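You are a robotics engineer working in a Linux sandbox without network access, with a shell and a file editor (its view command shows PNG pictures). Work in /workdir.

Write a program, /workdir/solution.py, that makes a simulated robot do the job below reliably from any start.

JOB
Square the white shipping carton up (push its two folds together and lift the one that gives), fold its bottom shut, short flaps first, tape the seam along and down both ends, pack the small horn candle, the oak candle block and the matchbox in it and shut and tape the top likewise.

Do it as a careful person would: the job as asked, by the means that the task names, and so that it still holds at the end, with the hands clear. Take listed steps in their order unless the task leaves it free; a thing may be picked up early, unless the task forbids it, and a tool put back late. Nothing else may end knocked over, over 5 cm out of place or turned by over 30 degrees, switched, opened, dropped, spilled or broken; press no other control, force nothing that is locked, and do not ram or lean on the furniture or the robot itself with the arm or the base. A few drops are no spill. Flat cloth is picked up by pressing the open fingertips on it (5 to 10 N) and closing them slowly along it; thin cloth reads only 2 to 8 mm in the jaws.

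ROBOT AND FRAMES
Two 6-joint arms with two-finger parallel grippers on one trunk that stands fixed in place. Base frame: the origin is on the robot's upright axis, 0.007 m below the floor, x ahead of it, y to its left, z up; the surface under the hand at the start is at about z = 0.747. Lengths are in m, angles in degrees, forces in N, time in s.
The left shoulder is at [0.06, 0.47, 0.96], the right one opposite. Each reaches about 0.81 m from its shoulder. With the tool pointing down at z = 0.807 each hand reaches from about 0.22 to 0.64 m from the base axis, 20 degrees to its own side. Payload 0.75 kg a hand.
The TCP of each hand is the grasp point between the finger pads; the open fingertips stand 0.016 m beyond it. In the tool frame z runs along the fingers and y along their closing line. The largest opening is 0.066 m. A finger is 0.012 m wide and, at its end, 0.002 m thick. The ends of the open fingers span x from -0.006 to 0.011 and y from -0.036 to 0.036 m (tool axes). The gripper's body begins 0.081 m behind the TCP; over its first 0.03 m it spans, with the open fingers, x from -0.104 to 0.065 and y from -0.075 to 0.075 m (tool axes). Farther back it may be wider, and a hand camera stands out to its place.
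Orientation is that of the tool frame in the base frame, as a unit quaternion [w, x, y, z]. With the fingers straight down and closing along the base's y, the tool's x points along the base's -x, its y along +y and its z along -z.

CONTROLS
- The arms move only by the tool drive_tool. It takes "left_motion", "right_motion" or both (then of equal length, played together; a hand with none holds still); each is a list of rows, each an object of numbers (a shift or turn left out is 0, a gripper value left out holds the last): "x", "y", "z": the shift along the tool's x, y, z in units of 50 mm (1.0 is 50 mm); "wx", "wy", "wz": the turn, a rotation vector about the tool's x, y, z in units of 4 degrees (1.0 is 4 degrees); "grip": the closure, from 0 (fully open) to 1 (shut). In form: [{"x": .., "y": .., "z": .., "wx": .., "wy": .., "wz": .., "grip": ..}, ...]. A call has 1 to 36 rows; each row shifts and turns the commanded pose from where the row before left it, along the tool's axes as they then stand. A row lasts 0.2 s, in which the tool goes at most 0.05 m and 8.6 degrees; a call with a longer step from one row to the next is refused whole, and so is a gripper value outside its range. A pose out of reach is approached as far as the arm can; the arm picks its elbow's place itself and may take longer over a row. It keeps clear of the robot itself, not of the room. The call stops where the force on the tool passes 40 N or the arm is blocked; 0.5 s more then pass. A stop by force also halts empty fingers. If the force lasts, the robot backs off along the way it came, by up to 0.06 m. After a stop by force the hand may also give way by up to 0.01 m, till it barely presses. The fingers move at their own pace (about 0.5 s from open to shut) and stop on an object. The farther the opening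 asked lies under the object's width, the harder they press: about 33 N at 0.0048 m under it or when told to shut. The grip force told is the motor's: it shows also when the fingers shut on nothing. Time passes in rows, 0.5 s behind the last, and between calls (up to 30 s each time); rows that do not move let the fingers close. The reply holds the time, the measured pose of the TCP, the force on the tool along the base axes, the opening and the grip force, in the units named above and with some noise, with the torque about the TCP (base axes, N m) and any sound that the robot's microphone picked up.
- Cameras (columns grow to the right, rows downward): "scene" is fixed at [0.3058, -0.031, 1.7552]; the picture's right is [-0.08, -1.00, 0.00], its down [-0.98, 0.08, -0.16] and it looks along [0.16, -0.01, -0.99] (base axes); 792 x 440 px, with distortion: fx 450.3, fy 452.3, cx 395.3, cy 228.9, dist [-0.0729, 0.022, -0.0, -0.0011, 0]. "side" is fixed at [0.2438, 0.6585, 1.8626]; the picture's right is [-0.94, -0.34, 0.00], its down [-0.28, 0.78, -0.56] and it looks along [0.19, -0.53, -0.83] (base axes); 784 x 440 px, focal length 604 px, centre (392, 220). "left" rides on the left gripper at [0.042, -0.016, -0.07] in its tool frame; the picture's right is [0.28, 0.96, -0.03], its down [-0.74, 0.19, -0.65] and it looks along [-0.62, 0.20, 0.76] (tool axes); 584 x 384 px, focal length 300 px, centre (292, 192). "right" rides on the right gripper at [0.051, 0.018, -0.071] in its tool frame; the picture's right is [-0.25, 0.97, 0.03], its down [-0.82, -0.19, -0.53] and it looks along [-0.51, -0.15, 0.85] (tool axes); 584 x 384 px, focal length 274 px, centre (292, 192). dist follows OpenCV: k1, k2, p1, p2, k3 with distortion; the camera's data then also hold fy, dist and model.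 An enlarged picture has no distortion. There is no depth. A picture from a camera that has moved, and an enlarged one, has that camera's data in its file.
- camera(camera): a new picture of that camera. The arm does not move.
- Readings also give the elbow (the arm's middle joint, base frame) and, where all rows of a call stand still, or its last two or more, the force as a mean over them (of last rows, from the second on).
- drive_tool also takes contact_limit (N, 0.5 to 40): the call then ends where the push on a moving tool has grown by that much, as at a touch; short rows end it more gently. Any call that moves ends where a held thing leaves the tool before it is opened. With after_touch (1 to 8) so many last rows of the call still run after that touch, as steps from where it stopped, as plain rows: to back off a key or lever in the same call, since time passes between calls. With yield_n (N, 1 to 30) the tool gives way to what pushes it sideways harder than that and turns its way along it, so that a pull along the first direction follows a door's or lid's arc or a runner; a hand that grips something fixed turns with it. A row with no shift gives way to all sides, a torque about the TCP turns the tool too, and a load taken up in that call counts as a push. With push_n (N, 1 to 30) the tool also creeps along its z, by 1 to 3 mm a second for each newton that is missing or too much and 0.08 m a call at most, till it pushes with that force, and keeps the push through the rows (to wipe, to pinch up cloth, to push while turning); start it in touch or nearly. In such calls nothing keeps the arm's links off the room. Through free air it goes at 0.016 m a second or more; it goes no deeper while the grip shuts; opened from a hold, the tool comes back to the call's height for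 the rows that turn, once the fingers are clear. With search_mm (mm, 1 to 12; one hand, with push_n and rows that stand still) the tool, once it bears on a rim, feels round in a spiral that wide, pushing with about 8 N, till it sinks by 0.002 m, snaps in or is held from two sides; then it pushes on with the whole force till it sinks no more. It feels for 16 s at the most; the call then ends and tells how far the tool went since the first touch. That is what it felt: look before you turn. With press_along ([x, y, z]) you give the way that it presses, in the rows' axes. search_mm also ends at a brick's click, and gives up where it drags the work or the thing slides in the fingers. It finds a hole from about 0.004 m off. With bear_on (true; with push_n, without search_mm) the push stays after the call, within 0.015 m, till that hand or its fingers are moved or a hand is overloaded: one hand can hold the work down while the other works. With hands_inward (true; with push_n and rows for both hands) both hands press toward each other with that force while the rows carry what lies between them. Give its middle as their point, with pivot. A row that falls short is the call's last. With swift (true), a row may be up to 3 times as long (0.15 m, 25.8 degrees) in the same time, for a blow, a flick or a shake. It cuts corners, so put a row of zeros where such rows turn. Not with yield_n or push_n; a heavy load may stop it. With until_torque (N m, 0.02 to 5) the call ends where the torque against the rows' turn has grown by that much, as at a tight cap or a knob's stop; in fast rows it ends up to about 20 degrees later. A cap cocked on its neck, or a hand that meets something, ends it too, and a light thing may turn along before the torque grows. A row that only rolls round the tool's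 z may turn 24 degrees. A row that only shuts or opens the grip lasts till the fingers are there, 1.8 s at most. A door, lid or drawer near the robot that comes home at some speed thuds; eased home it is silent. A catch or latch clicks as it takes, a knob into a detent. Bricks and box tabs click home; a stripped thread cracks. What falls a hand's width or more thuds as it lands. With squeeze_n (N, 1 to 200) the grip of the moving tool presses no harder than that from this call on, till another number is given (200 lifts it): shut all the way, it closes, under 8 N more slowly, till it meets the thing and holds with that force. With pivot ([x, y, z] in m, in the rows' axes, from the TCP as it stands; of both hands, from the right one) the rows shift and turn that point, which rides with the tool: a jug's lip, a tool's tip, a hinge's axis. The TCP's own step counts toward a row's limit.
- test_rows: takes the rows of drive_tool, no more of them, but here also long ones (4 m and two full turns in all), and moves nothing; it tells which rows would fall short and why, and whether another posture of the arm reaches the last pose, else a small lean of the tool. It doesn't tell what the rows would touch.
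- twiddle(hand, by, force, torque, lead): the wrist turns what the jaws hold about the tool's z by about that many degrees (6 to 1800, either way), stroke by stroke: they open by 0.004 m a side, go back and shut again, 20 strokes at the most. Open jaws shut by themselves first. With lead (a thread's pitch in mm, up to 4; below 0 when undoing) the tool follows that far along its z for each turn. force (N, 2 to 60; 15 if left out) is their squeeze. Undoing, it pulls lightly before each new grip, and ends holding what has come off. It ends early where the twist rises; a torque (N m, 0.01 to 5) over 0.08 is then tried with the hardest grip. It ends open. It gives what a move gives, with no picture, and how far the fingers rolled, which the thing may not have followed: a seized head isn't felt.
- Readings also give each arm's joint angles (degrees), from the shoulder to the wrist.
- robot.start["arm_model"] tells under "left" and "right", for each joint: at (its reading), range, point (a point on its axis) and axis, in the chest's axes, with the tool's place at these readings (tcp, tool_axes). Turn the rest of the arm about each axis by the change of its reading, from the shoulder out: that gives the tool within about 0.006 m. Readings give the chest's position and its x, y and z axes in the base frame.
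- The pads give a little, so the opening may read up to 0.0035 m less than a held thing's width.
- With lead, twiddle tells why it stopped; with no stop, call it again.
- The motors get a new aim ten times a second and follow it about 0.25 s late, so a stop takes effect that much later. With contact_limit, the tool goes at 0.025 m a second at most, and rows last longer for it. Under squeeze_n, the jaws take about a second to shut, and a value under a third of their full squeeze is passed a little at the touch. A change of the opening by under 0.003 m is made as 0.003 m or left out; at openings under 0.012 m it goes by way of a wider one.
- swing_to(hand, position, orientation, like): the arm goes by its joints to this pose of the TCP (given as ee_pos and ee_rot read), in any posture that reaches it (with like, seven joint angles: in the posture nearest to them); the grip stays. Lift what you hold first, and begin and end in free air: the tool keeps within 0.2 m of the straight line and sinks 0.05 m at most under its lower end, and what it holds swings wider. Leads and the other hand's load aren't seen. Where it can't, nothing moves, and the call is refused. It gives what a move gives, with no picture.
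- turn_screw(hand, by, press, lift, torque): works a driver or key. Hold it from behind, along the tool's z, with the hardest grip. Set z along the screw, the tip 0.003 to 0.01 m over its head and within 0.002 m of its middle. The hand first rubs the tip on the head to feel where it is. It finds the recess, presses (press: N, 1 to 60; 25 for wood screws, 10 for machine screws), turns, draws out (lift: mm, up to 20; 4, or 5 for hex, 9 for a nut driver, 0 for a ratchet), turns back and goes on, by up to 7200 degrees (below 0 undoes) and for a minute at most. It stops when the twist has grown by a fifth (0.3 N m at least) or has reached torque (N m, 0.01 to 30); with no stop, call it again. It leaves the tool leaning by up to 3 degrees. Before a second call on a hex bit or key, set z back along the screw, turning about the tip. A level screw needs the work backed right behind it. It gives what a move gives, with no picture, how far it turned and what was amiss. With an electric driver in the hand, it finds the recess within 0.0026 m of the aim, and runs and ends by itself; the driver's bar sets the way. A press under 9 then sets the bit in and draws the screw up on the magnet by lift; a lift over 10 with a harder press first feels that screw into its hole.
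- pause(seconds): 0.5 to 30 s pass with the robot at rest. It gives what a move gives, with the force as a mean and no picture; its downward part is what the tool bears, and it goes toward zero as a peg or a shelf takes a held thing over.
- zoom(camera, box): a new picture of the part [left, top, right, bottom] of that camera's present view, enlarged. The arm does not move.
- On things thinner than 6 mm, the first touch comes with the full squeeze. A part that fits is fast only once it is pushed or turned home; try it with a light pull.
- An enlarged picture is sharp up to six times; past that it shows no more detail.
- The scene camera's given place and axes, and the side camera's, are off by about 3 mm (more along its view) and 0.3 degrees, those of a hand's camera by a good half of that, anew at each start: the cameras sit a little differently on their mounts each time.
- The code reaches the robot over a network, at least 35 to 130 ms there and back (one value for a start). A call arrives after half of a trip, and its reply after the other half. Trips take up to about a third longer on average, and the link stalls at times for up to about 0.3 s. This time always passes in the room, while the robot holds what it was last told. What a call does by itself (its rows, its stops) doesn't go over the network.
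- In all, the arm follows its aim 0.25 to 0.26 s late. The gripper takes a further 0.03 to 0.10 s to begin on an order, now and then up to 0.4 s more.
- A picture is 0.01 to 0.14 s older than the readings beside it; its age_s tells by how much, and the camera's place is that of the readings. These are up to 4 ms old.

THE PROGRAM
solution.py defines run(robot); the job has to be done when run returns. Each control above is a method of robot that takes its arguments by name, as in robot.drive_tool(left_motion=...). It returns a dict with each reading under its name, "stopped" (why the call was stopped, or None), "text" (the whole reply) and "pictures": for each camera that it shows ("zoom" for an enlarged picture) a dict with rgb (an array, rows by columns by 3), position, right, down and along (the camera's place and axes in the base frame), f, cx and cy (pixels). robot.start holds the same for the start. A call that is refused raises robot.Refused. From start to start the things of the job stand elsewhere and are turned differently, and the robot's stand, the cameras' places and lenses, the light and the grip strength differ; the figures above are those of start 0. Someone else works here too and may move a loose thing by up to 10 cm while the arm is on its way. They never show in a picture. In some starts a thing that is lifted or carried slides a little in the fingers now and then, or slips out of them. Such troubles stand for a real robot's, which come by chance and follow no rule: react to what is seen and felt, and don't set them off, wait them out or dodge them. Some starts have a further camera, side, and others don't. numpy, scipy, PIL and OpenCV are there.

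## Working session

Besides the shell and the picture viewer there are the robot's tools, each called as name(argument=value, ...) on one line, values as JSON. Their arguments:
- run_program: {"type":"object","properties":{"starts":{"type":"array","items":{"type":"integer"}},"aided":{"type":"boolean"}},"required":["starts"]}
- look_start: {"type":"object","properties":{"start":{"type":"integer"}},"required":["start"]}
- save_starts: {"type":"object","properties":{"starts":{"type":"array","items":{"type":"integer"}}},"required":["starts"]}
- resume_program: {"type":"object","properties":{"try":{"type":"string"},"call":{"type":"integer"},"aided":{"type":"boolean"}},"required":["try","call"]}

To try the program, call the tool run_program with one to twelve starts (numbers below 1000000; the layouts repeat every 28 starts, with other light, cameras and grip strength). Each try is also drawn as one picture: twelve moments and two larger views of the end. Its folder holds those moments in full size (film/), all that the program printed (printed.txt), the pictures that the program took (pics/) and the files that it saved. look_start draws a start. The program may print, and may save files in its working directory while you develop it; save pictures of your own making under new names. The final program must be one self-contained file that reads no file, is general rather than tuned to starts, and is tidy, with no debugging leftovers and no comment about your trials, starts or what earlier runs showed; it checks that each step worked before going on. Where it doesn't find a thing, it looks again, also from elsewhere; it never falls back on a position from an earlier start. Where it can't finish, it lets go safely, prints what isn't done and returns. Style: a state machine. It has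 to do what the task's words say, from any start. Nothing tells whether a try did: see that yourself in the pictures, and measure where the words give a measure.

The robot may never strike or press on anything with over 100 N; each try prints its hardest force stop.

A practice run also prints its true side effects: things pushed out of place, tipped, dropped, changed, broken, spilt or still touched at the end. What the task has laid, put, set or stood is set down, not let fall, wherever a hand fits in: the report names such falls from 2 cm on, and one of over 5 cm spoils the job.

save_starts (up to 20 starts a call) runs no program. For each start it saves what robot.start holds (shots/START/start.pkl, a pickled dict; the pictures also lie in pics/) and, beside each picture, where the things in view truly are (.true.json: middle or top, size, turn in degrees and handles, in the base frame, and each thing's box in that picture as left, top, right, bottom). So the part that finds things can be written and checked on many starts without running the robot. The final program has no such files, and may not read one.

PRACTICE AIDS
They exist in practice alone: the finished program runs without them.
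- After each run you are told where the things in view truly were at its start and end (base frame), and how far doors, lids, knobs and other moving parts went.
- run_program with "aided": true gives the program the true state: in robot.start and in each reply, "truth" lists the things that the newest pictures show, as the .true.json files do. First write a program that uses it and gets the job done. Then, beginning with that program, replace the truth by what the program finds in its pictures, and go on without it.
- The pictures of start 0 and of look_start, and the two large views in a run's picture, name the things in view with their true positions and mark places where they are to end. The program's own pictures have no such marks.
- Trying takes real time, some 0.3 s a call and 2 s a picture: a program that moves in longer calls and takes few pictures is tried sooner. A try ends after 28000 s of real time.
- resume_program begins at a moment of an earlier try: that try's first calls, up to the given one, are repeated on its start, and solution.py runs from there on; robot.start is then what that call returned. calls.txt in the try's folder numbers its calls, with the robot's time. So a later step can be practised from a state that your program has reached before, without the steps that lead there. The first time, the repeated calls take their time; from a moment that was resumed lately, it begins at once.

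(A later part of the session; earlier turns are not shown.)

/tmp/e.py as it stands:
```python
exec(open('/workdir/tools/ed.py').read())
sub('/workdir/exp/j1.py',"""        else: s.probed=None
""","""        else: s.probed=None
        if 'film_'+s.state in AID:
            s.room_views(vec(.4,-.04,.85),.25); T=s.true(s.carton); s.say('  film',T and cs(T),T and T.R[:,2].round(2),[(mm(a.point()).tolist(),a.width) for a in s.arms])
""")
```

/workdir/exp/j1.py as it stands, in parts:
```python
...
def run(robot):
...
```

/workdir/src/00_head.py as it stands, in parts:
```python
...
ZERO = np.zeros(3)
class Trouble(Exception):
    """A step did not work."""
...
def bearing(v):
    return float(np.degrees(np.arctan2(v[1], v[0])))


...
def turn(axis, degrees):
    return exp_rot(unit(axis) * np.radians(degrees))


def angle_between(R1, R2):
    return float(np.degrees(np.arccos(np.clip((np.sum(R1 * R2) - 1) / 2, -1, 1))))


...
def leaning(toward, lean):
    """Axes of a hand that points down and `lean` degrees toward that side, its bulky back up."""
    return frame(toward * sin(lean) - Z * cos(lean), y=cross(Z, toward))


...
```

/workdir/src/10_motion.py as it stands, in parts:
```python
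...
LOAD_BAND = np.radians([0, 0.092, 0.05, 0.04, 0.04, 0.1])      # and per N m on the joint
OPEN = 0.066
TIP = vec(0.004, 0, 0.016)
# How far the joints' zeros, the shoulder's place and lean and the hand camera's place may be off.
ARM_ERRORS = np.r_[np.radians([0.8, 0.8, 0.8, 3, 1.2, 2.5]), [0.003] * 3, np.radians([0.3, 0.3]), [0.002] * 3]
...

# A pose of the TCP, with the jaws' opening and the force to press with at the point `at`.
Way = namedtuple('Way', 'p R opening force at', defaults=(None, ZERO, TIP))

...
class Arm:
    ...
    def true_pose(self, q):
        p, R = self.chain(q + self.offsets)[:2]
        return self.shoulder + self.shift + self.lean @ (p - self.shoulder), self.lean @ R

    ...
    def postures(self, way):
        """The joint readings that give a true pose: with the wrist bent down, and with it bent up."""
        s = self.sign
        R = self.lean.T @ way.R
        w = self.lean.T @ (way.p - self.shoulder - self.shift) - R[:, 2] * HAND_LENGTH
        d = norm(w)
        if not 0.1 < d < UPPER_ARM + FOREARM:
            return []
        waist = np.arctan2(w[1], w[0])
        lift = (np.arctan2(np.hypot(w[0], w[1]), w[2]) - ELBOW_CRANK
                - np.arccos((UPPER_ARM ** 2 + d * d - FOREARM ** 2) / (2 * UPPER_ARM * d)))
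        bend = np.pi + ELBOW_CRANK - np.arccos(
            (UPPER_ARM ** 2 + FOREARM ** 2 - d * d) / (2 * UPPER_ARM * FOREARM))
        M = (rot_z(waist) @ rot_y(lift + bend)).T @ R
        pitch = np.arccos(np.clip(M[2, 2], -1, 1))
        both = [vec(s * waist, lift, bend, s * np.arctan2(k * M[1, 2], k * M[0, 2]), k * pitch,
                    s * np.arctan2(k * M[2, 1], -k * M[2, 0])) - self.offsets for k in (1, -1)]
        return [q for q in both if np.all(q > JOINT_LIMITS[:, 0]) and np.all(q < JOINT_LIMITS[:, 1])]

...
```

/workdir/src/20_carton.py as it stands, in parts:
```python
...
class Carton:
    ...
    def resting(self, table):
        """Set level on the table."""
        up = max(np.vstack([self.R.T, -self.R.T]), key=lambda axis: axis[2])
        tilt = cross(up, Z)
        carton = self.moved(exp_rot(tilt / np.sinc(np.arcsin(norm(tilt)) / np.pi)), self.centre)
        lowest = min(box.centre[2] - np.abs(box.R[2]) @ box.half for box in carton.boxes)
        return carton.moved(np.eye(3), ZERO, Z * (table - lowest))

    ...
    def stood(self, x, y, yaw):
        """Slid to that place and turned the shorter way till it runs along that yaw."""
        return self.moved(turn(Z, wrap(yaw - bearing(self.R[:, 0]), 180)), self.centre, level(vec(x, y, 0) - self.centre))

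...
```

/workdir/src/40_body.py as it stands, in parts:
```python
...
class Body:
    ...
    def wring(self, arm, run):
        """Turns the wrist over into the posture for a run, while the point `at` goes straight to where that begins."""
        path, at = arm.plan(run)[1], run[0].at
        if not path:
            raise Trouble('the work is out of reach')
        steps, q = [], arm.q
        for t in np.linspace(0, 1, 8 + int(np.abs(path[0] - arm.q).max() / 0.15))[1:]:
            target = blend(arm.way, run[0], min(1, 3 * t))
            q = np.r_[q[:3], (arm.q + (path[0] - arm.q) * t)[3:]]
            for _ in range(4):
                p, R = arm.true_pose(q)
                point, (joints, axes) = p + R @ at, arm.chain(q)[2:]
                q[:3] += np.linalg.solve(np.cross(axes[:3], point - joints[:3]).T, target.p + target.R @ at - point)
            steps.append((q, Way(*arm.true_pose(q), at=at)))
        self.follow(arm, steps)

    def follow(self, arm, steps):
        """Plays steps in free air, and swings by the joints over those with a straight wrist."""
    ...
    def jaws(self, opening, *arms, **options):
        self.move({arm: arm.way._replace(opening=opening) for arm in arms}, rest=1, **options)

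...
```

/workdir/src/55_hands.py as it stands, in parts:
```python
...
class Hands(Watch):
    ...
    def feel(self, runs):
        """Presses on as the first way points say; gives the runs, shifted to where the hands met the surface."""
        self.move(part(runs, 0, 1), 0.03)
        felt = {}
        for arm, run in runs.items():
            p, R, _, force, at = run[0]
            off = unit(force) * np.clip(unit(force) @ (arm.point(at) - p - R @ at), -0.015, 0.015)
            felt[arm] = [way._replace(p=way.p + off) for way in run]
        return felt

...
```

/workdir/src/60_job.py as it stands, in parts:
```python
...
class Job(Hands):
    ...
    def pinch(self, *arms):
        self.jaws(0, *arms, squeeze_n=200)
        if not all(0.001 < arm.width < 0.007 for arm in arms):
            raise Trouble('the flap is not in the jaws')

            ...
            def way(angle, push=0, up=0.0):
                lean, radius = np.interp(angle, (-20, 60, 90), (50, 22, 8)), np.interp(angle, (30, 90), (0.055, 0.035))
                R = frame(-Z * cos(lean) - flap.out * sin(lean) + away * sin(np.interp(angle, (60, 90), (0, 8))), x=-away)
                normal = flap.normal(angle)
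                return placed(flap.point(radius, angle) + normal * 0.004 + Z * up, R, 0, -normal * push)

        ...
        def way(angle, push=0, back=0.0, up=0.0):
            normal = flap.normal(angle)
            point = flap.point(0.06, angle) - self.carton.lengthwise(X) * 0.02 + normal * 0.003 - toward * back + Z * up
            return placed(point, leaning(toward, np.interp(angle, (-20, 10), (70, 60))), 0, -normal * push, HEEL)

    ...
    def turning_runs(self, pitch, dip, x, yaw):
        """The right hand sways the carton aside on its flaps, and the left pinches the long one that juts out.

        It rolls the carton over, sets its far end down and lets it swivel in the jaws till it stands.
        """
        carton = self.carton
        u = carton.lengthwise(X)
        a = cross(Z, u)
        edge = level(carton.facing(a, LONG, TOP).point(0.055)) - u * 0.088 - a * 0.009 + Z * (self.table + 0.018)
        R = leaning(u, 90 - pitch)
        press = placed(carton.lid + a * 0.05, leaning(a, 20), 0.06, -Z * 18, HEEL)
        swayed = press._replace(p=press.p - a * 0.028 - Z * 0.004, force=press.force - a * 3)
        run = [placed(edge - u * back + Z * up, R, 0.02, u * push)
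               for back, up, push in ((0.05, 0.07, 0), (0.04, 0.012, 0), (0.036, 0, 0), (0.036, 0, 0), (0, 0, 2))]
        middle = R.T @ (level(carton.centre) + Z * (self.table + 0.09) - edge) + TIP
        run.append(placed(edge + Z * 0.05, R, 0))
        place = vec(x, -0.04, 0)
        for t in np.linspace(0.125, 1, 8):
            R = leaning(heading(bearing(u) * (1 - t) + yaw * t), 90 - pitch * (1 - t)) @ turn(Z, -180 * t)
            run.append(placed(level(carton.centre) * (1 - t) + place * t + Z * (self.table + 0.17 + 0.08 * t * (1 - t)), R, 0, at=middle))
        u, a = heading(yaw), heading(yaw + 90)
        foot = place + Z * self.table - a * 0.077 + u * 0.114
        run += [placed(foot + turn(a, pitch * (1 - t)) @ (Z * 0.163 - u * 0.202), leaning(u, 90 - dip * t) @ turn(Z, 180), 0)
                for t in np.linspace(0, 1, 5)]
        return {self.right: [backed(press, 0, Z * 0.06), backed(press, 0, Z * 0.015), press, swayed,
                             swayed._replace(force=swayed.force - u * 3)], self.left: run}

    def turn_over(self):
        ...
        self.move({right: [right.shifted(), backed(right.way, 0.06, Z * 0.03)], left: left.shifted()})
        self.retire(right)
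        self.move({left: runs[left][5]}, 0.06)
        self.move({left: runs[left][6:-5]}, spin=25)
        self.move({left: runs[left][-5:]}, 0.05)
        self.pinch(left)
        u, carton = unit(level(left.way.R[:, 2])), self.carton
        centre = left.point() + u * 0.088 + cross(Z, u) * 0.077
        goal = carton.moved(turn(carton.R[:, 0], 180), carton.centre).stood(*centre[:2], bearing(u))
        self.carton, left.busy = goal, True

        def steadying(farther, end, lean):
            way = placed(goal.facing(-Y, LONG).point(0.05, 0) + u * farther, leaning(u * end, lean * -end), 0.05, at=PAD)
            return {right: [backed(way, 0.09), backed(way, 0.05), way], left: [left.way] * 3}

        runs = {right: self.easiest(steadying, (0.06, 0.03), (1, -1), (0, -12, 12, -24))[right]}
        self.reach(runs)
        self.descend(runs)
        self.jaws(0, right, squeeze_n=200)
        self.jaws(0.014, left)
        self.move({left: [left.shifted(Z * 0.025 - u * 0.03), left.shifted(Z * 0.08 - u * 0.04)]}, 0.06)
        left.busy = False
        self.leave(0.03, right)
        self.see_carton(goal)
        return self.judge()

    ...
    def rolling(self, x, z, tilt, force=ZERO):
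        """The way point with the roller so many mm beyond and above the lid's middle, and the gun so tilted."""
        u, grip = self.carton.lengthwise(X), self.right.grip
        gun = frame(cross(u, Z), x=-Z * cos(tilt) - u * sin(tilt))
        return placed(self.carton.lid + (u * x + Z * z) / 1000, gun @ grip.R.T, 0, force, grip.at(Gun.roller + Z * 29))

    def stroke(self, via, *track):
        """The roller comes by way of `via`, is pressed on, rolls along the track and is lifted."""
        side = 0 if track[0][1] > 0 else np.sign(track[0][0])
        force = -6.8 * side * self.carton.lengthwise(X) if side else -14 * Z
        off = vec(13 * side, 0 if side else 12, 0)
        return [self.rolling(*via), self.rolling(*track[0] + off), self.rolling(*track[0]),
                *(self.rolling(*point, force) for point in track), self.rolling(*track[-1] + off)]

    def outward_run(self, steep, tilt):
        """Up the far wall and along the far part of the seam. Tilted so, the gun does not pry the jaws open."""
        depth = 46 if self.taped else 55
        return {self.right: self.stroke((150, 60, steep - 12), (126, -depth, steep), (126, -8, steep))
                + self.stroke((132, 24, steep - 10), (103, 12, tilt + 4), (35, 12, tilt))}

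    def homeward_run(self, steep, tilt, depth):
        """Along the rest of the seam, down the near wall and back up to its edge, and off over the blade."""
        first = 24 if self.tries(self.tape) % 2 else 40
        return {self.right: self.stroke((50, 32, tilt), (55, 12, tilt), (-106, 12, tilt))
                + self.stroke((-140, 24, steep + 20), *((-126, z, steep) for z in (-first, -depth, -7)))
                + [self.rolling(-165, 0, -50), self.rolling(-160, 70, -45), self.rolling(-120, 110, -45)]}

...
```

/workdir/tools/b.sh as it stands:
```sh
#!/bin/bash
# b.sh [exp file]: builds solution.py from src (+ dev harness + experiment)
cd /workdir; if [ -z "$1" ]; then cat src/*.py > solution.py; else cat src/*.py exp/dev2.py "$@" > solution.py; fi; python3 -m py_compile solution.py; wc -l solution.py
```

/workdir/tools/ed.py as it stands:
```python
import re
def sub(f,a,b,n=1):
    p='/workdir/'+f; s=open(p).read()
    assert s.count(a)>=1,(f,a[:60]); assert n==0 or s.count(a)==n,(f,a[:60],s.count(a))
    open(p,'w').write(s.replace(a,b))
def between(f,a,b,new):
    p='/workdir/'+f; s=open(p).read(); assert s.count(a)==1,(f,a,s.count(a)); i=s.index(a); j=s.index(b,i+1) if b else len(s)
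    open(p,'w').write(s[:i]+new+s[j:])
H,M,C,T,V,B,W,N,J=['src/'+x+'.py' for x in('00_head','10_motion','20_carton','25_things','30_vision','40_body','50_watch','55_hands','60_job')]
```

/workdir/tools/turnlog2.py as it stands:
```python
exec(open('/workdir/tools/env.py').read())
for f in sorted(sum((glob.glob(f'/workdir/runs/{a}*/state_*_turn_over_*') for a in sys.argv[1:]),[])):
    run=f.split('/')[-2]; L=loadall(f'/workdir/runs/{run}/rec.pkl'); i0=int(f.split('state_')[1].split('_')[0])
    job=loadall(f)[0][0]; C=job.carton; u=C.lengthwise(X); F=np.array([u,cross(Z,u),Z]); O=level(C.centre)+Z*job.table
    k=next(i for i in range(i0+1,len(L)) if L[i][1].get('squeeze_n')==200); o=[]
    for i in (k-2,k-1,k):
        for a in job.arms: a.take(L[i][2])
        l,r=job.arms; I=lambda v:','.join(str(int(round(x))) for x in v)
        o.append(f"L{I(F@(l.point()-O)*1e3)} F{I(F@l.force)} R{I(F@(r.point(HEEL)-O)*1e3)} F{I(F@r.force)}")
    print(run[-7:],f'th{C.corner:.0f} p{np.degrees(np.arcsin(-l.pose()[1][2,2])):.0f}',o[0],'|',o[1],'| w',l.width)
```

resume_program(try="066_start220", call=361, aided=true)

```text
start 220: the program ran to its end; ended at 731 s after 86 calls; force stops 0; side effects: none; picture: runs/067_start220/film.png
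truly, at the start (base frame, m): white shipping carton middle [0.414, -0.097, 0.75], turned -93.0 degrees; small horn candle middle [0.376, 0.108, 0.763], turned 106.0 degrees; white shipping carton inside top [0.37, -0.095, 0.827], turned -93.0 degrees; oak candle block middle [0.568, 0.101, 0.766], turned -91.0 degrees; matchbox middle [0.583, 0.008, 0.76], turned -83.0 degrees; white shipping carton left bottom flap middle [0.331, -0.058, 0.757], turned to 0.0 degrees (shut 90.0, open 0.0); white shipping carton front bottom flap middle [0.326, -0.093, 0.75], turned to 0.0 degrees (shut 90.0, open 0.0); folded blue t-shirt middle [0.425, 0.295, 0.78], turned -86.0 degrees; white shipping carton back bottom flap middle [0.319, -0.243, 0.759], turned to 0.0 degrees (shut 90.0, open 0.0); folded blue t-shirt middle [0.435, 0.299, 0.759], turned -89.0 degrees; white shipping carton left wall middle [0.416, -0.062, 0.757], turned to 2.0 degrees (shut 90.0, open 0.0); white shipping carton right bottom flap middle [0.321, -0.278, 0.753], turned to -0.0 degrees (shut 90.0, open 0.0); white shipping carton back wall middle [0.408, -0.247, 0.759], turned to 178.0 degrees (shut 90.0, open 0.0); white shipping carton right wall middle [0.406, -0.282, 0.753], turned to 2.0 degrees (shut 90.0, open 0.0); white shipping carton left top flap middle [0.501, -0.066, 0.757], turned to 0.0 degrees (shut 90.0, open 0.0); white shipping carton front top flap middle [0.503, -0.101, 0.75], turned to 0.0 degrees (shut 90.0, open 0.0)
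truly, at the end (base frame, m): white shipping carton middle [0.414, -0.062, 0.801], turned -97.0 degrees; small horn candle middle [0.454, 0.578, 0.763], turned 89.0 degrees; white shipping carton inside top [0.338, -0.053, 0.756], turned -97.0 degrees; oak candle block middle [0.496, 0.682, 0.766], turned -90.0 degrees; matchbox middle [0.625, 0.513, 0.76], turned 4.0 degrees; folded blue t-shirt middle [0.425, 0.295, 0.78], turned -86.0 degrees; folded blue t-shirt middle [0.435, 0.299, 0.759], turned -89.0 degrees; white shipping carton right top flap middle [0.324, -0.165, 0.886], turned to 0.5 degrees (shut 90.0, open 0.0); red tape gun middle [0.576, -0.509, 0.778], turned 45.0 degrees; white shipping carton right wall middle [0.324, -0.166, 0.801], turned to 88.4 degrees (shut 90.0, open 0.0); white shipping carton front top flap middle [0.411, -0.062, 0.89], turned to 5.0 degrees (shut 90.0, open 0.0); white shipping carton left top flap middle [0.352, 0.056, 0.886], turned to -0.2 degrees (shut 90.0, open 0.0); white shipping carton right bottom flap middle [0.328, -0.128, 0.754], turned to 89.9 degrees (shut 90.0, open 0.0); blue t-shirt middle [0.703, 0.296, 0.78], its own corners (two of the hem, then the upper outer ends) [[0.781, 0.304, 0.75], [0.71, 0.293, 0.75], [0.65, 0.393, 0.75], [0.76, 0.222, 0.75]], the middle of its top edge [0.618, 0.315, 0.754], 20% lying open; white shipping carton back top flap middle [0.26, -0.047, 0.89], turned to -1.3 degrees (shut 90.0, open 0.0); white shipping carton left wall middle [0.352, 0.056, 0.801], turned to 88.4 degrees (shut 90.0, open 0.0)
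truly, parts that move: white shipping carton left bottom flap turns from 90 (shut) to 0 (open) degrees: 0 at the start, -0.5 to 149.2 on the way, 89.9 at the end; white shipping carton front bottom flap turns from 90 (shut) to 0 (open) degrees: 0 at the start, -1 to 90.3 on the way, 90.2 at the end; white shipping carton back bottom flap turns from 90 (shut) to 0 (open) degrees: 0 at the start, -7.5 to 90.4 on the way, 90.2 at the end; white shipping carton left wall turns from 90 (shut) to 0 (open) degrees: 2 at the start, 2 to 135 on the way, 88.4 at the end; white shipping carton right bottom flap turns from 90 (shut) to 0 (open) degrees: -0 at the start, -0.4 to 141.5 on the way, 89.9 at the end; white shipping carton back wall turns from 90 (shut) to 0 (open) degrees: 178 at the start, 45 to 178 on the way, 91.6 at the end; white shipping carton right wall turns from 90 (shut) to 0 (open) degrees: 2 at the start, 2 to 135 on the way, 88.4 at the end; white shipping carton left top flap turns from 90 (shut) to 0 (open) degrees: 0 at the start, -0.6 to 2.5 on the way, -0.2 at the end
Not done: packing the horn candle, packing the candle block, packing the matchbox, shutting and taping the top
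```

```bash
cd /workdir && sed -i "s#'/workdir/exp/j1.py'#'exp/j1.py'#" /tmp/e.py && python3 /tmp/e.py && tools/b.sh exp/j1.py; cat exp/aid.txt; head -20 runs/067_start220/log.txt
```

```text
2520 solution.py
film_turn_over stop_flare
3 t603 turn_over
  ! 35 heard: thud
42 t669   POOR turn_over 0.5 d[-3  0 70] r[-179   -2    5] c3 f[-3  2  3  2]
42 t669  see [332 -25 800] y-90 th88 [90 90 90 90  5  0 -1  0] 0.50/124 d[-3  0 70] r[-179   -2    5] c3 f[-3  2  3  2]
42 t669 turn_over
42 t669   tight -2 [47, 28, 0.42, -20]
54 t694 TROUBLE the flap is not in the jaws ['pinch']
54 t694 recover
69 t714   POOR recover 0.47 d[-4 12 74] r[-177   22    4] c-8 f[-2  5  2 -1]
69 t714  see [336 -52 800] y-97 th88 [90 90 90 90  5  0 -1  0] 0.47/182 d[-4 12 74] r[-177   22    4] c-8 f[-2  5  2 -1]
69 t714 turn_over
69 t714   tight -90 [30, 28, 0.42, -20]
69 t714 TROUBLE the work is out of reach ['approach']
69 t714 recover
80 t721   POOR recover 0.48 d[-4 11 74] r[-178   21    4] c-8 f[-2  6  2 -2]
80 t721  see [336 -52 800] y-97 th88 [90 90 90 90  5  0 -1  0] 0.48/173 d[-4 11 74] r[-178   21    4] c-8 f[-2  6  2 -2]
80 t721 give_up
86 t731 END
```

resume_program(try="066_start220", call=361, aided=true)

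```text
start 220: the program ran to its end; ended at 674 s after 91 calls; force stops 0; side effects: none; picture: runs/068_start220/film.png
truly, at the start (base frame, m): white shipping carton middle [0.414, -0.097, 0.75], turned -93.0 degrees; small horn candle middle [0.376, 0.108, 0.763], turned 106.0 degrees; white shipping carton inside top [0.37, -0.095, 0.827], turned -93.0 degrees; oak candle block middle [0.568, 0.101, 0.766], turned -91.0 degrees; matchbox middle [0.583, 0.008, 0.76], turned -83.0 degrees; white shipping carton left bottom flap middle [0.331, -0.058, 0.757], turned to 0.0 degrees (shut 90.0, open 0.0); white shipping carton front bottom flap middle [0.326, -0.093, 0.75], turned to 0.0 degrees (shut 90.0, open 0.0); folded blue t-shirt middle [0.425, 0.295, 0.78], turned -86.0 degrees; white shipping carton back bottom flap middle [0.319, -0.243, 0.759], turned to 0.0 degrees (shut 90.0, open 0.0); folded blue t-shirt middle [0.435, 0.299, 0.759], turned -89.0 degrees; white shipping carton left wall middle [0.416, -0.062, 0.757], turned to 2.0 degrees (shut 90.0, open 0.0); white shipping carton right bottom flap middle [0.321, -0.278, 0.753], turned to -0.0 degrees (shut 90.0, open 0.0); white shipping carton back wall middle [0.408, -0.247, 0.759], turned to 178.0 degrees (shut 90.0, open 0.0); white shipping carton right wall middle [0.406, -0.282, 0.753], turned to 2.0 degrees (shut 90.0, open 0.0); white shipping carton left top flap middle [0.501, -0.066, 0.757], turned to 0.0 degrees (shut 90.0, open 0.0); white shipping carton front top flap middle [0.503, -0.101, 0.75], turned to 0.0 degrees (shut 90.0, open 0.0)
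truly, at the end (base frame, m): white shipping carton middle [0.426, -0.006, 0.801], turned -84.0 degrees; small horn candle middle [0.454, 0.578, 0.763], turned 89.0 degrees; white shipping carton inside top [0.35, -0.013, 0.756], turned -84.0 degrees; oak candle block middle [0.496, 0.682, 0.766], turned -90.0 degrees; matchbox middle [0.625, 0.513, 0.76], turned 4.0 degrees; white shipping carton right top flap middle [0.362, -0.126, 0.886], turned to 0.5 degrees (shut 90.0, open 0.0); white shipping carton left top flap middle [0.339, 0.096, 0.886], turned to -0.2 degrees (shut 90.0, open 0.0); white shipping carton back top flap middle [0.273, -0.025, 0.89], turned to -1.4 degrees (shut 90.0, open 0.0); white shipping carton front top flap middle [0.423, -0.006, 0.89], turned to 5.1 degrees (shut 90.0, open 0.0); white shipping carton right wall middle [0.361, -0.127, 0.801], turned to 88.4 degrees (shut 90.0, open 0.0); white shipping carton left wall middle [0.339, 0.096, 0.801], turned to 88.4 degrees (shut 90.0, open 0.0); white shipping carton back wall middle [0.274, -0.025, 0.801], turned to 91.6 degrees (shut 90.0, open 0.0); white shipping carton right bottom flap middle [0.357, -0.089, 0.754], turned to 89.9 degrees (shut 90.0, open 0.0); white shipping carton left bottom flap middle [0.344, 0.058, 0.754], turned to 89.9 degrees (shut 90.0, open 0.0); white shipping carton back bottom flap middle [0.312, -0.021, 0.75], turned to 90.2 degrees (shut 90.0, open 0.0); white shipping carton front bottom flap middle [0.388, -0.009, 0.75], turned to 90.2 degrees (shut 90.0, open 0.0)
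truly, parts that move: white shipping carton left bottom flap turns from 90 (shut) to 0 (open) degrees: 0 at the start, 0 to 90.5 on the way, 89.9 at the end; white shipping carton front bottom flap turns from 90 (shut) to 0 (open) degrees: 0 at the start, 0 to 90.3 on the way, 90.2 at the end; white shipping carton back bottom flap turns from 90 (shut) to 0 (open) degrees: 0 at the start, 0 to 90.3 on the way, 90.2 at the end; white shipping carton left wall turns from 90 (shut) to 0 (open) degrees: 2 at the start, 2 to 88.5 on the way, 88.4 at the end; white shipping carton right bottom flap turns from 90 (shut) to 0 (open) degrees: -0 at the start, -0 to 90.3 on the way, 89.9 at the end; white shipping carton back wall turns from 90 (shut) to 0 (open) degrees: 178 at the start, 91.5 to 178 on the way, 91.6 at the end; white shipping carton right wall turns from 90 (shut) to 0 (open) degrees: 2 at the start, 2 to 88.5 on the way, 88.4 at the end; white shipping carton left top flap turns from 90 (shut) to 0 (open) degrees: 0 at the start, -0.6 to 2.5 on the way, -0.2 at the end
```

```bash
cd /workdir && cut -c1-170 runs/068_start220/log.txt | sed -n 6,30p; ls runs/068_start220/pics | grep png | tr '\n' ' '; cat tools/pp.py
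```

```text
24 t615   film [404 -87 874] y-41 th88 [90 90 90 90  2  0  0 -1] [-0.  0.  1.] [([353, 49, 777], 0.0198), ([441, -44, 944], 0.0599)]
27 t619   film [ 388 -107  872] y-41 th88 [ 90  90  90  90  18   0 -12   2] [-0.01 -0.01  1.  ] [([381, 26, 760], 0.0192), ([422, -66, 926], 0.0599)]
30 t621   film [ 388 -106  872] y-42 th88 [ 90  90  90  90  16   0 -11   2] [-0.01 -0.01  1.  ] [([378, 22, 760], 0.0049), ([423, -65, 927], 0.0599)]
33 t623   film [406 -93 883] y-38 th88 [ 90  90  90  90   8   0 -11   2] [0.06 0.09 0.99] [([380, 22, 760], 0.003), ([410, -79, 1013], 0.0599)]
36 t626   film [407 -93 883] y-38 th88 [ 90  90  90  90   8   0 -11   2] [0.06 0.1  0.99] [([381, 22, 760], 0.003), ([400, -399, 1003], 0.0599)]
39 t628   film [409 -92 934] y-37 th88 [ 90  90  90  90   8   0 -11   2] [0.06 0.1  0.99] [([381, 22, 810], 0.003), ([400, -399, 1003], 0.0599)]
43 t637   film [400 -35 859] y-23 th88 [ 90  90  90  90   8   0 -12   2] [-0.53  0.01 -0.85] [([361, -91, 1018], 0.0027), ([400, -399, 1003], 0.0599)]
46 t643   film [418 -37 808] y-21 th88 [90 90 90 90  5  0 -7  2] [-0.07  0.02 -1.  ] [([311, -87, 922], 0.0034), ([400, -399, 1003], 0.0599)]
49 t644   film [417 -37 807] y-21 th88 [90 90 90 90  5  0 -7  2] [-0.07  0.02 -1.  ] [([311, -87, 922], 0.0034), ([400, -399, 1003], 0.0599)]
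52 t647   film [417 -36 807] y-21 th88 [90 90 90 90  5  0 -7  2] [-0.07  0.02 -1.  ] [([310, -87, 921], 0.0034), ([434, -135, 1048], 0.0498)]
55 t648   film [417 -36 807] y-21 th88 [90 90 90 90  5  0 -7  2] [-0.06  0.02 -1.  ] [([310, -87, 921], 0.0034), ([444, -139, 1008], 0.0498)]
58 t649   film [417 -36 807] y-21 th88 [90 90 90 90  5  0 -7  2] [-0.06  0.02 -1.  ] [([310, -87, 921], 0.0034), ([443, -136, 1008], 0.0498)]
61 t651   film [417 -36 807] y-21 th88 [90 90 90 90  5  0 -7  2] [-0.06  0.02 -1.  ] [([310, -87, 921], 0.0034), ([451, -138, 957], 0.0498)]
64 t652   film [417 -36 807] y-21 th88 [90 90 90 90  5  0 -7  2] [-0.06  0.02 -1.  ] [([310, -87, 921], 0.0034), ([451, -140, 954], 0.0)]
67 t654   film [422 -36 804] y-23 th88 [90 90 90 90  5  0 -8  2] [-0.04  0.01 -1.  ] [([308, -86, 915], 0.0144), ([451, -140, 954], 0.0)]
70 t656   film [351 -54 839] y-39 th88 [90 90 90 90  5  0 -3  1] [-0.32  0.04 -0.95] [([274, -71, 987], 0.0144), ([451, -140, 954], 0.0)]
73 t658   film [351 -54 839] y-39 th88 [90 90 90 90  5  0 -3  1] [-0.32  0.04 -0.95] [([274, -71, 987], 0.0144), ([451, -140, 954], 0.03)]
76 t659   film [351 -54 839] y-39 th88 [90 90 90 90  5  0 -3  1] [-0.32  0.04 -0.95] [([274, -71, 987], 0.0144), ([442, -135, 1012], 0.03)]
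79 t662   film [351 -54 839] y-39 th88 [90 90 90 90  5  0 -3  1] [-0.32  0.04 -0.95] [([274, -71, 987], 0.0144), ([308, -142, 1028], 0.0659)]
  ! 80 heard: thud
82 t665   film [348 -13 800] y-84 th88 [90 90 90 90  5  0 -1  0] [-0. -0. -1.] [([254, -62, 1040], 0.0659), ([308, -142, 1028], 0.0659)]
86 t672   film [348 -13 800] y-84 th88 [90 90 90 90  5  0 -1  0] [-0. -0. -1.] [([332, 58, 1038], 0.0659), ([308, -142, 1028], 0.0659)]
91 t674  see [348 -13 800] y-84 th88 [90 90 90 90  5  0 -1  0] 0.76/108 d[ 0  0 -1] r[0 0 0] c0 f[-1  1  1  3]
91 t674 END
405_right.png 410_zoom.png 411_zoom.png 414_zoom.png 415_zoom.png 417_zoom.png 418_zoom.png 420_right.png 421_left.png 422_zoom.png 423_zoom.png 425_zoom.png 426_zoom.png 428_zoom.png 429_zoom.png 431_zoom.png 432_zoom.png 434_zoom.png 435_zoom.png 437_zoom.png 438_zoom.png 440_zoom.png 441_zoom.png 443_zoom.png 444_zoom.png 448_zoom.png 449_zoom.png 451_zoom.png 452_zoom.png 454_zoom.png 455_zoom.png 457_zoom.png 458_zoom.png 460_zoom.png 461_zoom.png 463_zoom.png 464_zoom.png 466_zoom.png 467_zoom.png 469_zoom.png 470_zoom.png 472_zoom.png 473_zoom.png 475_zoom.png 476_zoom.png 478_zoom.png 479_zoom.png 481_zoom.png 482_zoom.png 484_zoom.png 485_zoom.png 487_zoom.png 488_zoom.png 492_zoom.png 493_zoom.png 495_right.png 496_left.png 497_zoom.png 498_zoom.png import sys,glob,cv2,numpy as np
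run=sys.argv[1]; ims=[]
for n in sys.argv[3:]:
    f=glob.glob(f'/workdir/runs/{run}/pics/{int(n):03d}_*.png')[0]; im=cv2.resize(cv2.imread(f),(500,300),interpolation=cv2.INTER_AREA); cv2.putText(im,f.split('/')[-1],(2,12),0,.45,(0,255,255)); ims.append(im)
c=int(sys.argv[2]); ims+=[ims[0]*0]*(-len(ims)%c)
cv2.imwrite('/workdir/v/a.jpg',np.vstack([np.hstack(ims[i:i+c]) for i in range(0,len(ims),c)]),[1,92])
```

```bash
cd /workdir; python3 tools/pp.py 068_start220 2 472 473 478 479
```

```text
(no output)
```

View /workdir/v/a.jpg

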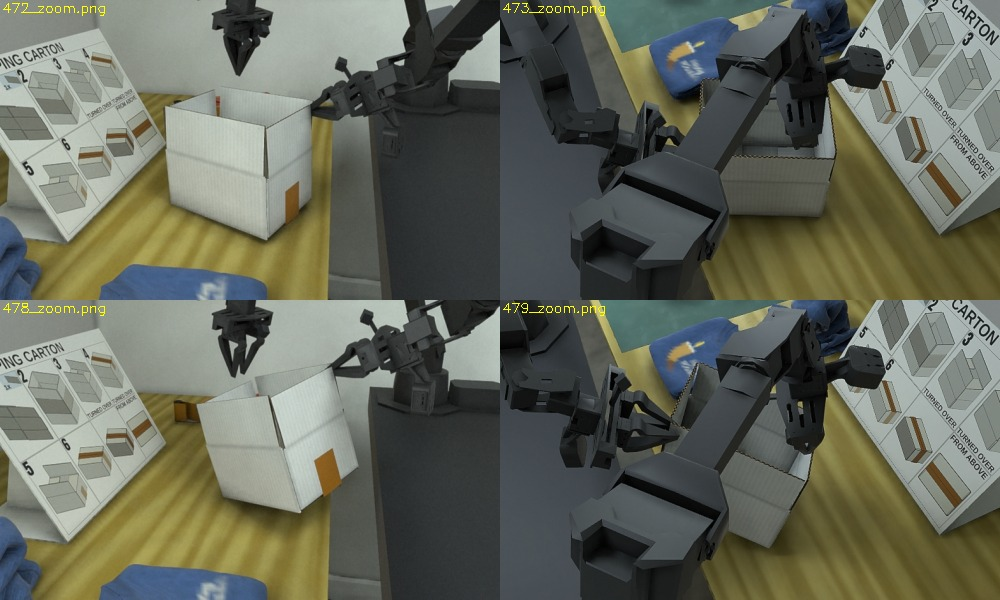

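```bash
cd /workdir && cat > /tmp/e.py <<'E'
exec(open('/workdir/tools/ed.py').read())
sub(J,".stood(*centre[:2], bearing(u))\n",".stood(*centre[:2], bearing(u)).resting(self.table)\n")
sub(J,"        self.jaws(0, right, squeeze_n=200)\n        self.jaws(0.014, left)","        self.pinch(right)\n        self.jaws(0.014, left)")
sub(J,"leaning(u, 90 - dip * t) @ turn(Z, 180), 0)","leaning(u, 90 - dip * t) @ turn(Z, 180), 0, -Z * 3 * t)")
sub(M,"""# A pose of the TCP, with the jaws' opening and the force to press with at the point `at`.
Way = namedtuple('Way', 'p R opening force at', defaults=(None, ZERO, TIP))""","""# A pose of the TCP, with the jaws' opening, the force to press with at the point `at` and how the wrist is to bend.
Way = namedtuple('Way', 'p R opening force at bends', defaults=(None, ZERO, TIP, DOWN + UP))""")
sub(M,"OPEN = 0.066\n","OPEN = 0.066\nDOWN, UP = (1,), (-1,)   # the two ways that the wrist can bend to give a pose\n")
sub(M,"- self.offsets for k in (1, -1)]","- self.offsets for k in way.bends]")
sub(J,"""        return {self.right: self.stroke((150, 60, steep - 12), (126, -depth, steep), (126, -8, steep))
                + self.stroke((132, 24, steep - 10), (103, 12, tilt + 4), (35, 12, tilt))}""",
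"""        return {self.right: self.stroke(DOWN, (150, 60, steep - 12), (126, -depth, steep), (126, -8, steep))
                + self.stroke(DOWN, (132, 24, steep - 10), (103, 12, tilt + 4), (35, 12, tilt))}""")
sub(J,"self.stroke((50, 32, tilt)","self.stroke(UP, (50, 32, tilt)")
sub(J,"self.stroke((-140, 24, steep + 20)","self.stroke(UP, (-140, 24, steep + 20)")
sub(J,"def stroke(self, via, *track):","def stroke(self, bends, via, *track):")
sub(J,"return [self.rolling(*via), self","return [self.rolling(*via)._replace(bends=bends), self")
sub(N,"p, R, _, force, at = run[0]","p, R, _, force, at, _ = run[0]")
sub(B,"""            steps.append((q, Way(*arm.true_pose(q), at=at)))
""","""            steps.append((q, Way(*arm.true_pose(q), at=at)))
            if angle_between(R, target.R) > 75:
                raise Trouble('the wrist cannot be turned over in place')
""")
E
python3 /tmp/e.py; grep -n "= run\[\|= way$\|\*way\b\|\*arm.way" src/*.py; tools/b.sh exp/j1.py; python3 tools/smoke.py 3 | tail -2; python3 tools/turnlog2.py 062 065
```

```text
src/55_hands.py:88:            p, R, _, force, at, _ = run[0]
src/55_hands.py:105:        arm.grip, arm.busy = thing.nudged(vec(0, 0, 0, askew, 0)).gripped(*arm.way[:2]), True
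2523 solution.py
685 t911 END

tart179 th87 p30 L-125,66,30 F-6,1,6 R0,50,195 F0,0,4 | L-88,68,15 F-21,6,11 R9,22,176 F2,4,20 | w 0.0041
tart180 th88 p30 L-124,66,30 F-7,2,6 R0,50,192 F0,-4,-3 | L-88,68,16 F-19,5,8 R4,22,177 F2,5,18 | w 0.005
tart181 th88 p31 L-125,66,29 F-6,2,6 R0,50,195 F0,2,4 | L-91,68,14 F-20,5,10 R7,22,177 F3,6,19 | w 0.0038
tart183 th88 p31 L-125,65,29 F-5,0,6 R-1,50,193 F1,1,4 | L-89,68,15 F-17,5,9 R4,22,176 F2,5,19 | w 0.0046
tart195 th88 p47 L-125,66,30 F-4,1,1 R-2,52,195 F0,-5,-4 | L-87,68,20 F-23,5,9 R22,23,178 F6,5,17 | w 0.0
tart195 th88 p42 L-125,69,29 F-8,0,6 R0,50,194 F-1,1,4 | L-88,69,17 F-24,5,12 R15,21,176 F4,4,20 | w 0.0034
tart178 th87 p31 L-126,69,30 F-5,1,5 R1,49,193 F0,1,3 | L-90,67,15 F-18,3,9 R2,20,175 F3,-3,15 | w 0.0052
tart210 th88 p31 L-126,65,30 F-6,1,7 R0,51,194 F0,3,4 | L-89,69,15 F-17,4,8 R3,23,177 F4,3,18 | w 0.0051
tart212 th88 p31 L-124,66,33 F1,-1,-8 R0,50,194 F0,16,1 | L-90,70,15 F-24,6,12 R3,20,177 F4,4,20 | w 0.0051
tart214 th87 p31 L-126,65,30 F-5,1,5 R0,52,194 F0,1,3 | L-86,71,15 F-12,4,6 R6,24,178 F4,6,17 | w 0.0048
tart215 th88 p31 L-125,66,30 F-5,2,6 R1,52,195 F-1,-15,-2 | L-90,69,12 F-19,7,9 R4,23,176 F3,3,18 | w 0.0049
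tart216 th87 p31 L-124,68,30 F-7,2,4 R1,49,196 F0,4,-4 | L-91,69,14 F-24,6,12 R9,21,178 F5,5,19 | w 0.004
tart217 th88 p31 L-124,67,30 F-7,3,4 R-1,49,194 F0,5,-3 | L-90,68,14 F-23,5,10 R3,18,176 F5,1,18 | w 0.0049
```

resume_program(try="066_start229", call=431, aided=true)

```text
start 229: the program ran to its end; ended at 809 s after 88 calls; force stops 0; side effects: none; picture: runs/069_start229/film.png
truly, at the start (base frame, m): white shipping carton middle [0.432, -0.222, 0.74], turned -107.0 degrees; small horn candle middle [0.349, 0.006, 0.752], turned 110.0 degrees; white shipping carton inside top [0.389, -0.209, 0.817], turned -107.0 degrees; oak candle block middle [0.508, -0.013, 0.757], turned 51.0 degrees; matchbox middle [0.592, -0.078, 0.75], turned 90.0 degrees; white shipping carton back top flap middle [0.471, -0.392, 0.749], turned to 0.0 degrees (shut 90.0, open 0.0); white shipping carton back wall middle [0.387, -0.365, 0.749], turned to 178.0 degrees (shut 90.0, open 0.0); white shipping carton back bottom flap middle [0.302, -0.338, 0.749], turned to 0.0 degrees (shut 90.0, open 0.0); white shipping carton front top flap middle [0.517, -0.249, 0.74], turned to 0.0 degrees (shut 90.0, open 0.0); white shipping carton right bottom flap middle [0.295, -0.373, 0.743], turned to -0.0 degrees (shut 90.0, open 0.0); white shipping carton left top flap middle [0.523, -0.214, 0.746], turned to 0.0 degrees (shut 90.0, open 0.0); white shipping carton left wall middle [0.442, -0.189, 0.746], turned to 2.0 degrees (shut 90.0, open 0.0); white shipping carton front bottom flap middle [0.347, -0.195, 0.74], turned to 0.0 degrees (shut 90.0, open 0.0); carton leaflet middle [0.726, -0.339, 0.871], turned -98.0 degrees; red tape gun middle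 [0.42, -0.58, 0.767], turned -36.0 degrees; white shipping carton left bottom flap middle [0.361, -0.163, 0.746], turned to 0.0 degrees (shut 90.0, open 0.0)
truly, at the end (base frame, m): white shipping carton middle [0.473, 0.026, 0.791], turned -20.0 degrees; small horn candle middle [0.455, 0.575, 0.752], turned 87.0 degrees; white shipping carton inside top [0.446, -0.046, 0.746], turned -20.0 degrees; oak candle block middle [0.431, 0.451, 0.757], turned 0.0 degrees; matchbox middle [0.558, 0.45, 0.75], turned 1.0 degrees; white shipping carton left top flap middle [0.345, -0.008, 0.876], turned to 1.2 degrees (shut 90.0, open 0.0); white shipping carton back top flap middle [0.425, -0.12, 0.879], turned to -0.2 degrees (shut 90.0, open 0.0); white shipping carton front top flap middle [0.472, 0.024, 0.879], turned to 3.8 degrees (shut 90.0, open 0.0); white shipping carton left wall middle [0.344, -0.008, 0.791], turned to 87.4 degrees (shut 90.0, open 0.0); white shipping carton back wall middle [0.425, -0.12, 0.791], turned to 92.6 degrees (shut 90.0, open 0.0); white shipping carton right top flap middle [0.554, -0.086, 0.876], turned to 0.1 degrees (shut 90.0, open 0.0); folded blue t-shirt middle [0.424, 0.188, 0.769], turned -95.0 degrees; white shipping carton left bottom flap middle [0.38, -0.02, 0.744], turned to 89.9 degrees (shut 90.0, open 0.0); folded blue t-shirt middle [0.434, 0.191, 0.748], turned -97.0 degrees; white shipping carton back bottom flap middle [0.438, -0.084, 0.74], turned to 90.2 degrees (shut 90.0, open 0.0); white shipping carton front bottom flap middle [0.459, -0.009, 0.74], turned to 90.1 degrees (shut 90.0, open 0.0)
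truly, parts that move: white shipping carton back top flap turns from 90 (shut) to 0 (open) degrees: 0 at the start, -12.2 to 5.6 on the way, -0.2 at the end; white shipping carton back wall turns from 90 (shut) to 0 (open) degrees: 178 at the start, 45 to 178 on the way, 92.6 at the end; white shipping carton back bottom flap turns from 90 (shut) to 0 (open) degrees: 0 at the start, -7.4 to 90.3 on the way, 90.2 at the end; white shipping carton front top flap turns from 90 (shut) to 0 (open) degrees: 0 at the start, 0 to 3.9 on the way, 3.8 at the end; white shipping carton right bottom flap turns from 90 (shut) to 0 (open) degrees: -0 at the start, -0.8 to 148.3 on the way, 89.9 at the end; white shipping carton left top flap turns from 90 (shut) to 0 (open) degrees: 0 at the start, -0.5 to 1.9 on the way, 1.2 at the end; white shipping carton left wall turns from 90 (shut) to 0 (open) degrees: 2 at the start, 2 to 135 on the way, 87.4 at the end; white shipping carton front bottom flap turns from 90 (shut) to 0 (open) degrees: 0 at the start, -3.4 to 90.3 on the way, 90.1 at the end
```

```bash
cd /workdir && cut -c1-170 runs/069_start229/log.txt | sed -n 5,32p
```

```text
21 t743   film [410 -86 867] y-40 th87 [90 90 90 90  2  4  2  0] [-0.  0.  1.] [([354, 46, 771], 0.0196), ([446, -42, 939], 0.0596)]
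24 t744   film [410 -86 867] y-40 th87 [90 90 90 90  2  4  2  0] [-0.  0.  1.] [([357, 45, 770], 0.0196), ([446, -42, 938], 0.0596)]
27 t748   film [ 403 -117  865] y-41 th87 [ 90  90  90  90   2   4 -12   2] [-0. -0.  1.] [([380, 21, 755], 0.0192), ([437, -75, 919], 0.0584)]
30 t750   film [ 403 -114  866] y-43 th87 [90 90 90 90  2  4 -8  1] [-0.  0.  1.] [([384, 19, 756], 0.0028), ([437, -74, 920], 0.0592)]
33 t753   film [ 411 -113  867] y-41 th87 [90 90 90 90  4  4 -6  2] [0. 0. 1.] [([386, 18, 756], 0.0024), ([416, -80, 1003], 0.0596)]
36 t756   film [ 411 -112  867] y-41 th87 [90 90 90 90  4  4 -6  2] [0.   0.01 1.  ] [([386, 18, 756], 0.0024), ([401, -401, 1005], 0.0596)]
39 t758   film [ 414 -110  915] y-40 th87 [90 90 90 90  4  4 -6  2] [0.01 0.01 1.  ] [([386, 20, 803], 0.0024), ([401, -401, 1005], 0.0596)]
43 t768   film [445 -51 862] y-24 th87 [90 90 90 90  4  0 -2  1] [-0.47  0.11 -0.87] [([384, -98, 1015], 0.0022), ([401, -401, 1005], 0.0596)]
46 t775   film [449 -55 796] y-24 th87 [90 90 90 90  4  0 -1  1] [ 0.03 -0.01 -1.  ] [([318, -81, 905], 0.0022), ([401, -401, 1005], 0.0596)]
49 t777   film [449 -55 796] y-24 th87 [90 90 90 90  4  0 -1  1] [ 0.03 -0.01 -1.  ] [([317, -81, 905], 0.0022), ([401, -401, 1005], 0.0596)]
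52 t780   film [448 -55 797] y-24 th87 [90 90 90 90  4  0 -1  1] [ 0.03 -0.01 -1.  ] [([317, -81, 905], 0.0022), ([459, -133, 967], 0.0496)]
55 t782   film [448 -55 797] y-24 th87 [90 90 90 90  4  0 -1  1] [ 0.03 -0.01 -1.  ] [([317, -81, 905], 0.0022), ([458, -132, 928], 0.0496)]
58 t784   film [448 -55 797] y-24 th87 [90 90 90 90  4  0 -1  1] [ 0.03 -0.01 -1.  ] [([317, -81, 905], 0.0022), ([458, -131, 879], 0.0496)]
61 t785   film [446 -45 797] y-20 th87 [90 90 90 90  4  0 -1  2] [ 0.03 -0.01 -1.  ] [([317, -81, 905], 0.0022), ([458, -132, 877], 0.0024)]
64 t787   film [447 -45 796] y-21 th87 [90 90 90 90  4  0  0  2] [ 0.03 -0.01 -1.  ] [([312, -82, 903], 0.0142), ([457, -131, 877], 0.0024)]
67 t790   film [446 -45 796] y-20 th87 [90 90 90 90  4  0  0  1] [ 0.03 -0.01 -1.  ] [([278, -68, 982], 0.0142), ([457, -131, 877], 0.0024)]
70 t792   film [447 -45 793] y-21 th87 [90 90 90 90  4  0  0  1] [-0. -0. -1.] [([277, -68, 982], 0.0142), ([458, -131, 877], 0.0304)]
73 t793   film [447 -45 793] y-21 th87 [90 90 90 90  4  0  0  1] [-0. -0. -1.] [([277, -68, 982], 0.0142), ([457, -132, 932], 0.0304)]
76 t796   film [447 -45 793] y-21 th87 [90 90 90 90  4  0  0  1] [-0. -0. -1.] [([277, -68, 982], 0.0142), ([316, -153, 1019], 0.066)]
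79 t801   film [447 -45 793] y-21 th87 [90 90 90 90  4  0  0  1] [-0. -0. -1.] [([179, -92, 1215], 0.066), ([316, -153, 1019], 0.066)]
83 t807   film [447 -45 793] y-21 th87 [90 90 90 90  4  0  0  1] [-0. -0. -1.] [([316, 83, 1008], 0.066), ([316, -153, 1019], 0.066)]
88 t808  see [447 -45 793] y-21 th87 [90 90 90 90  4  0  0  1] 0.63/173 d[-1  1  0] r[ 0  0 -1] c-1 f[ 1 -1  1  0]
88 t808 END
```

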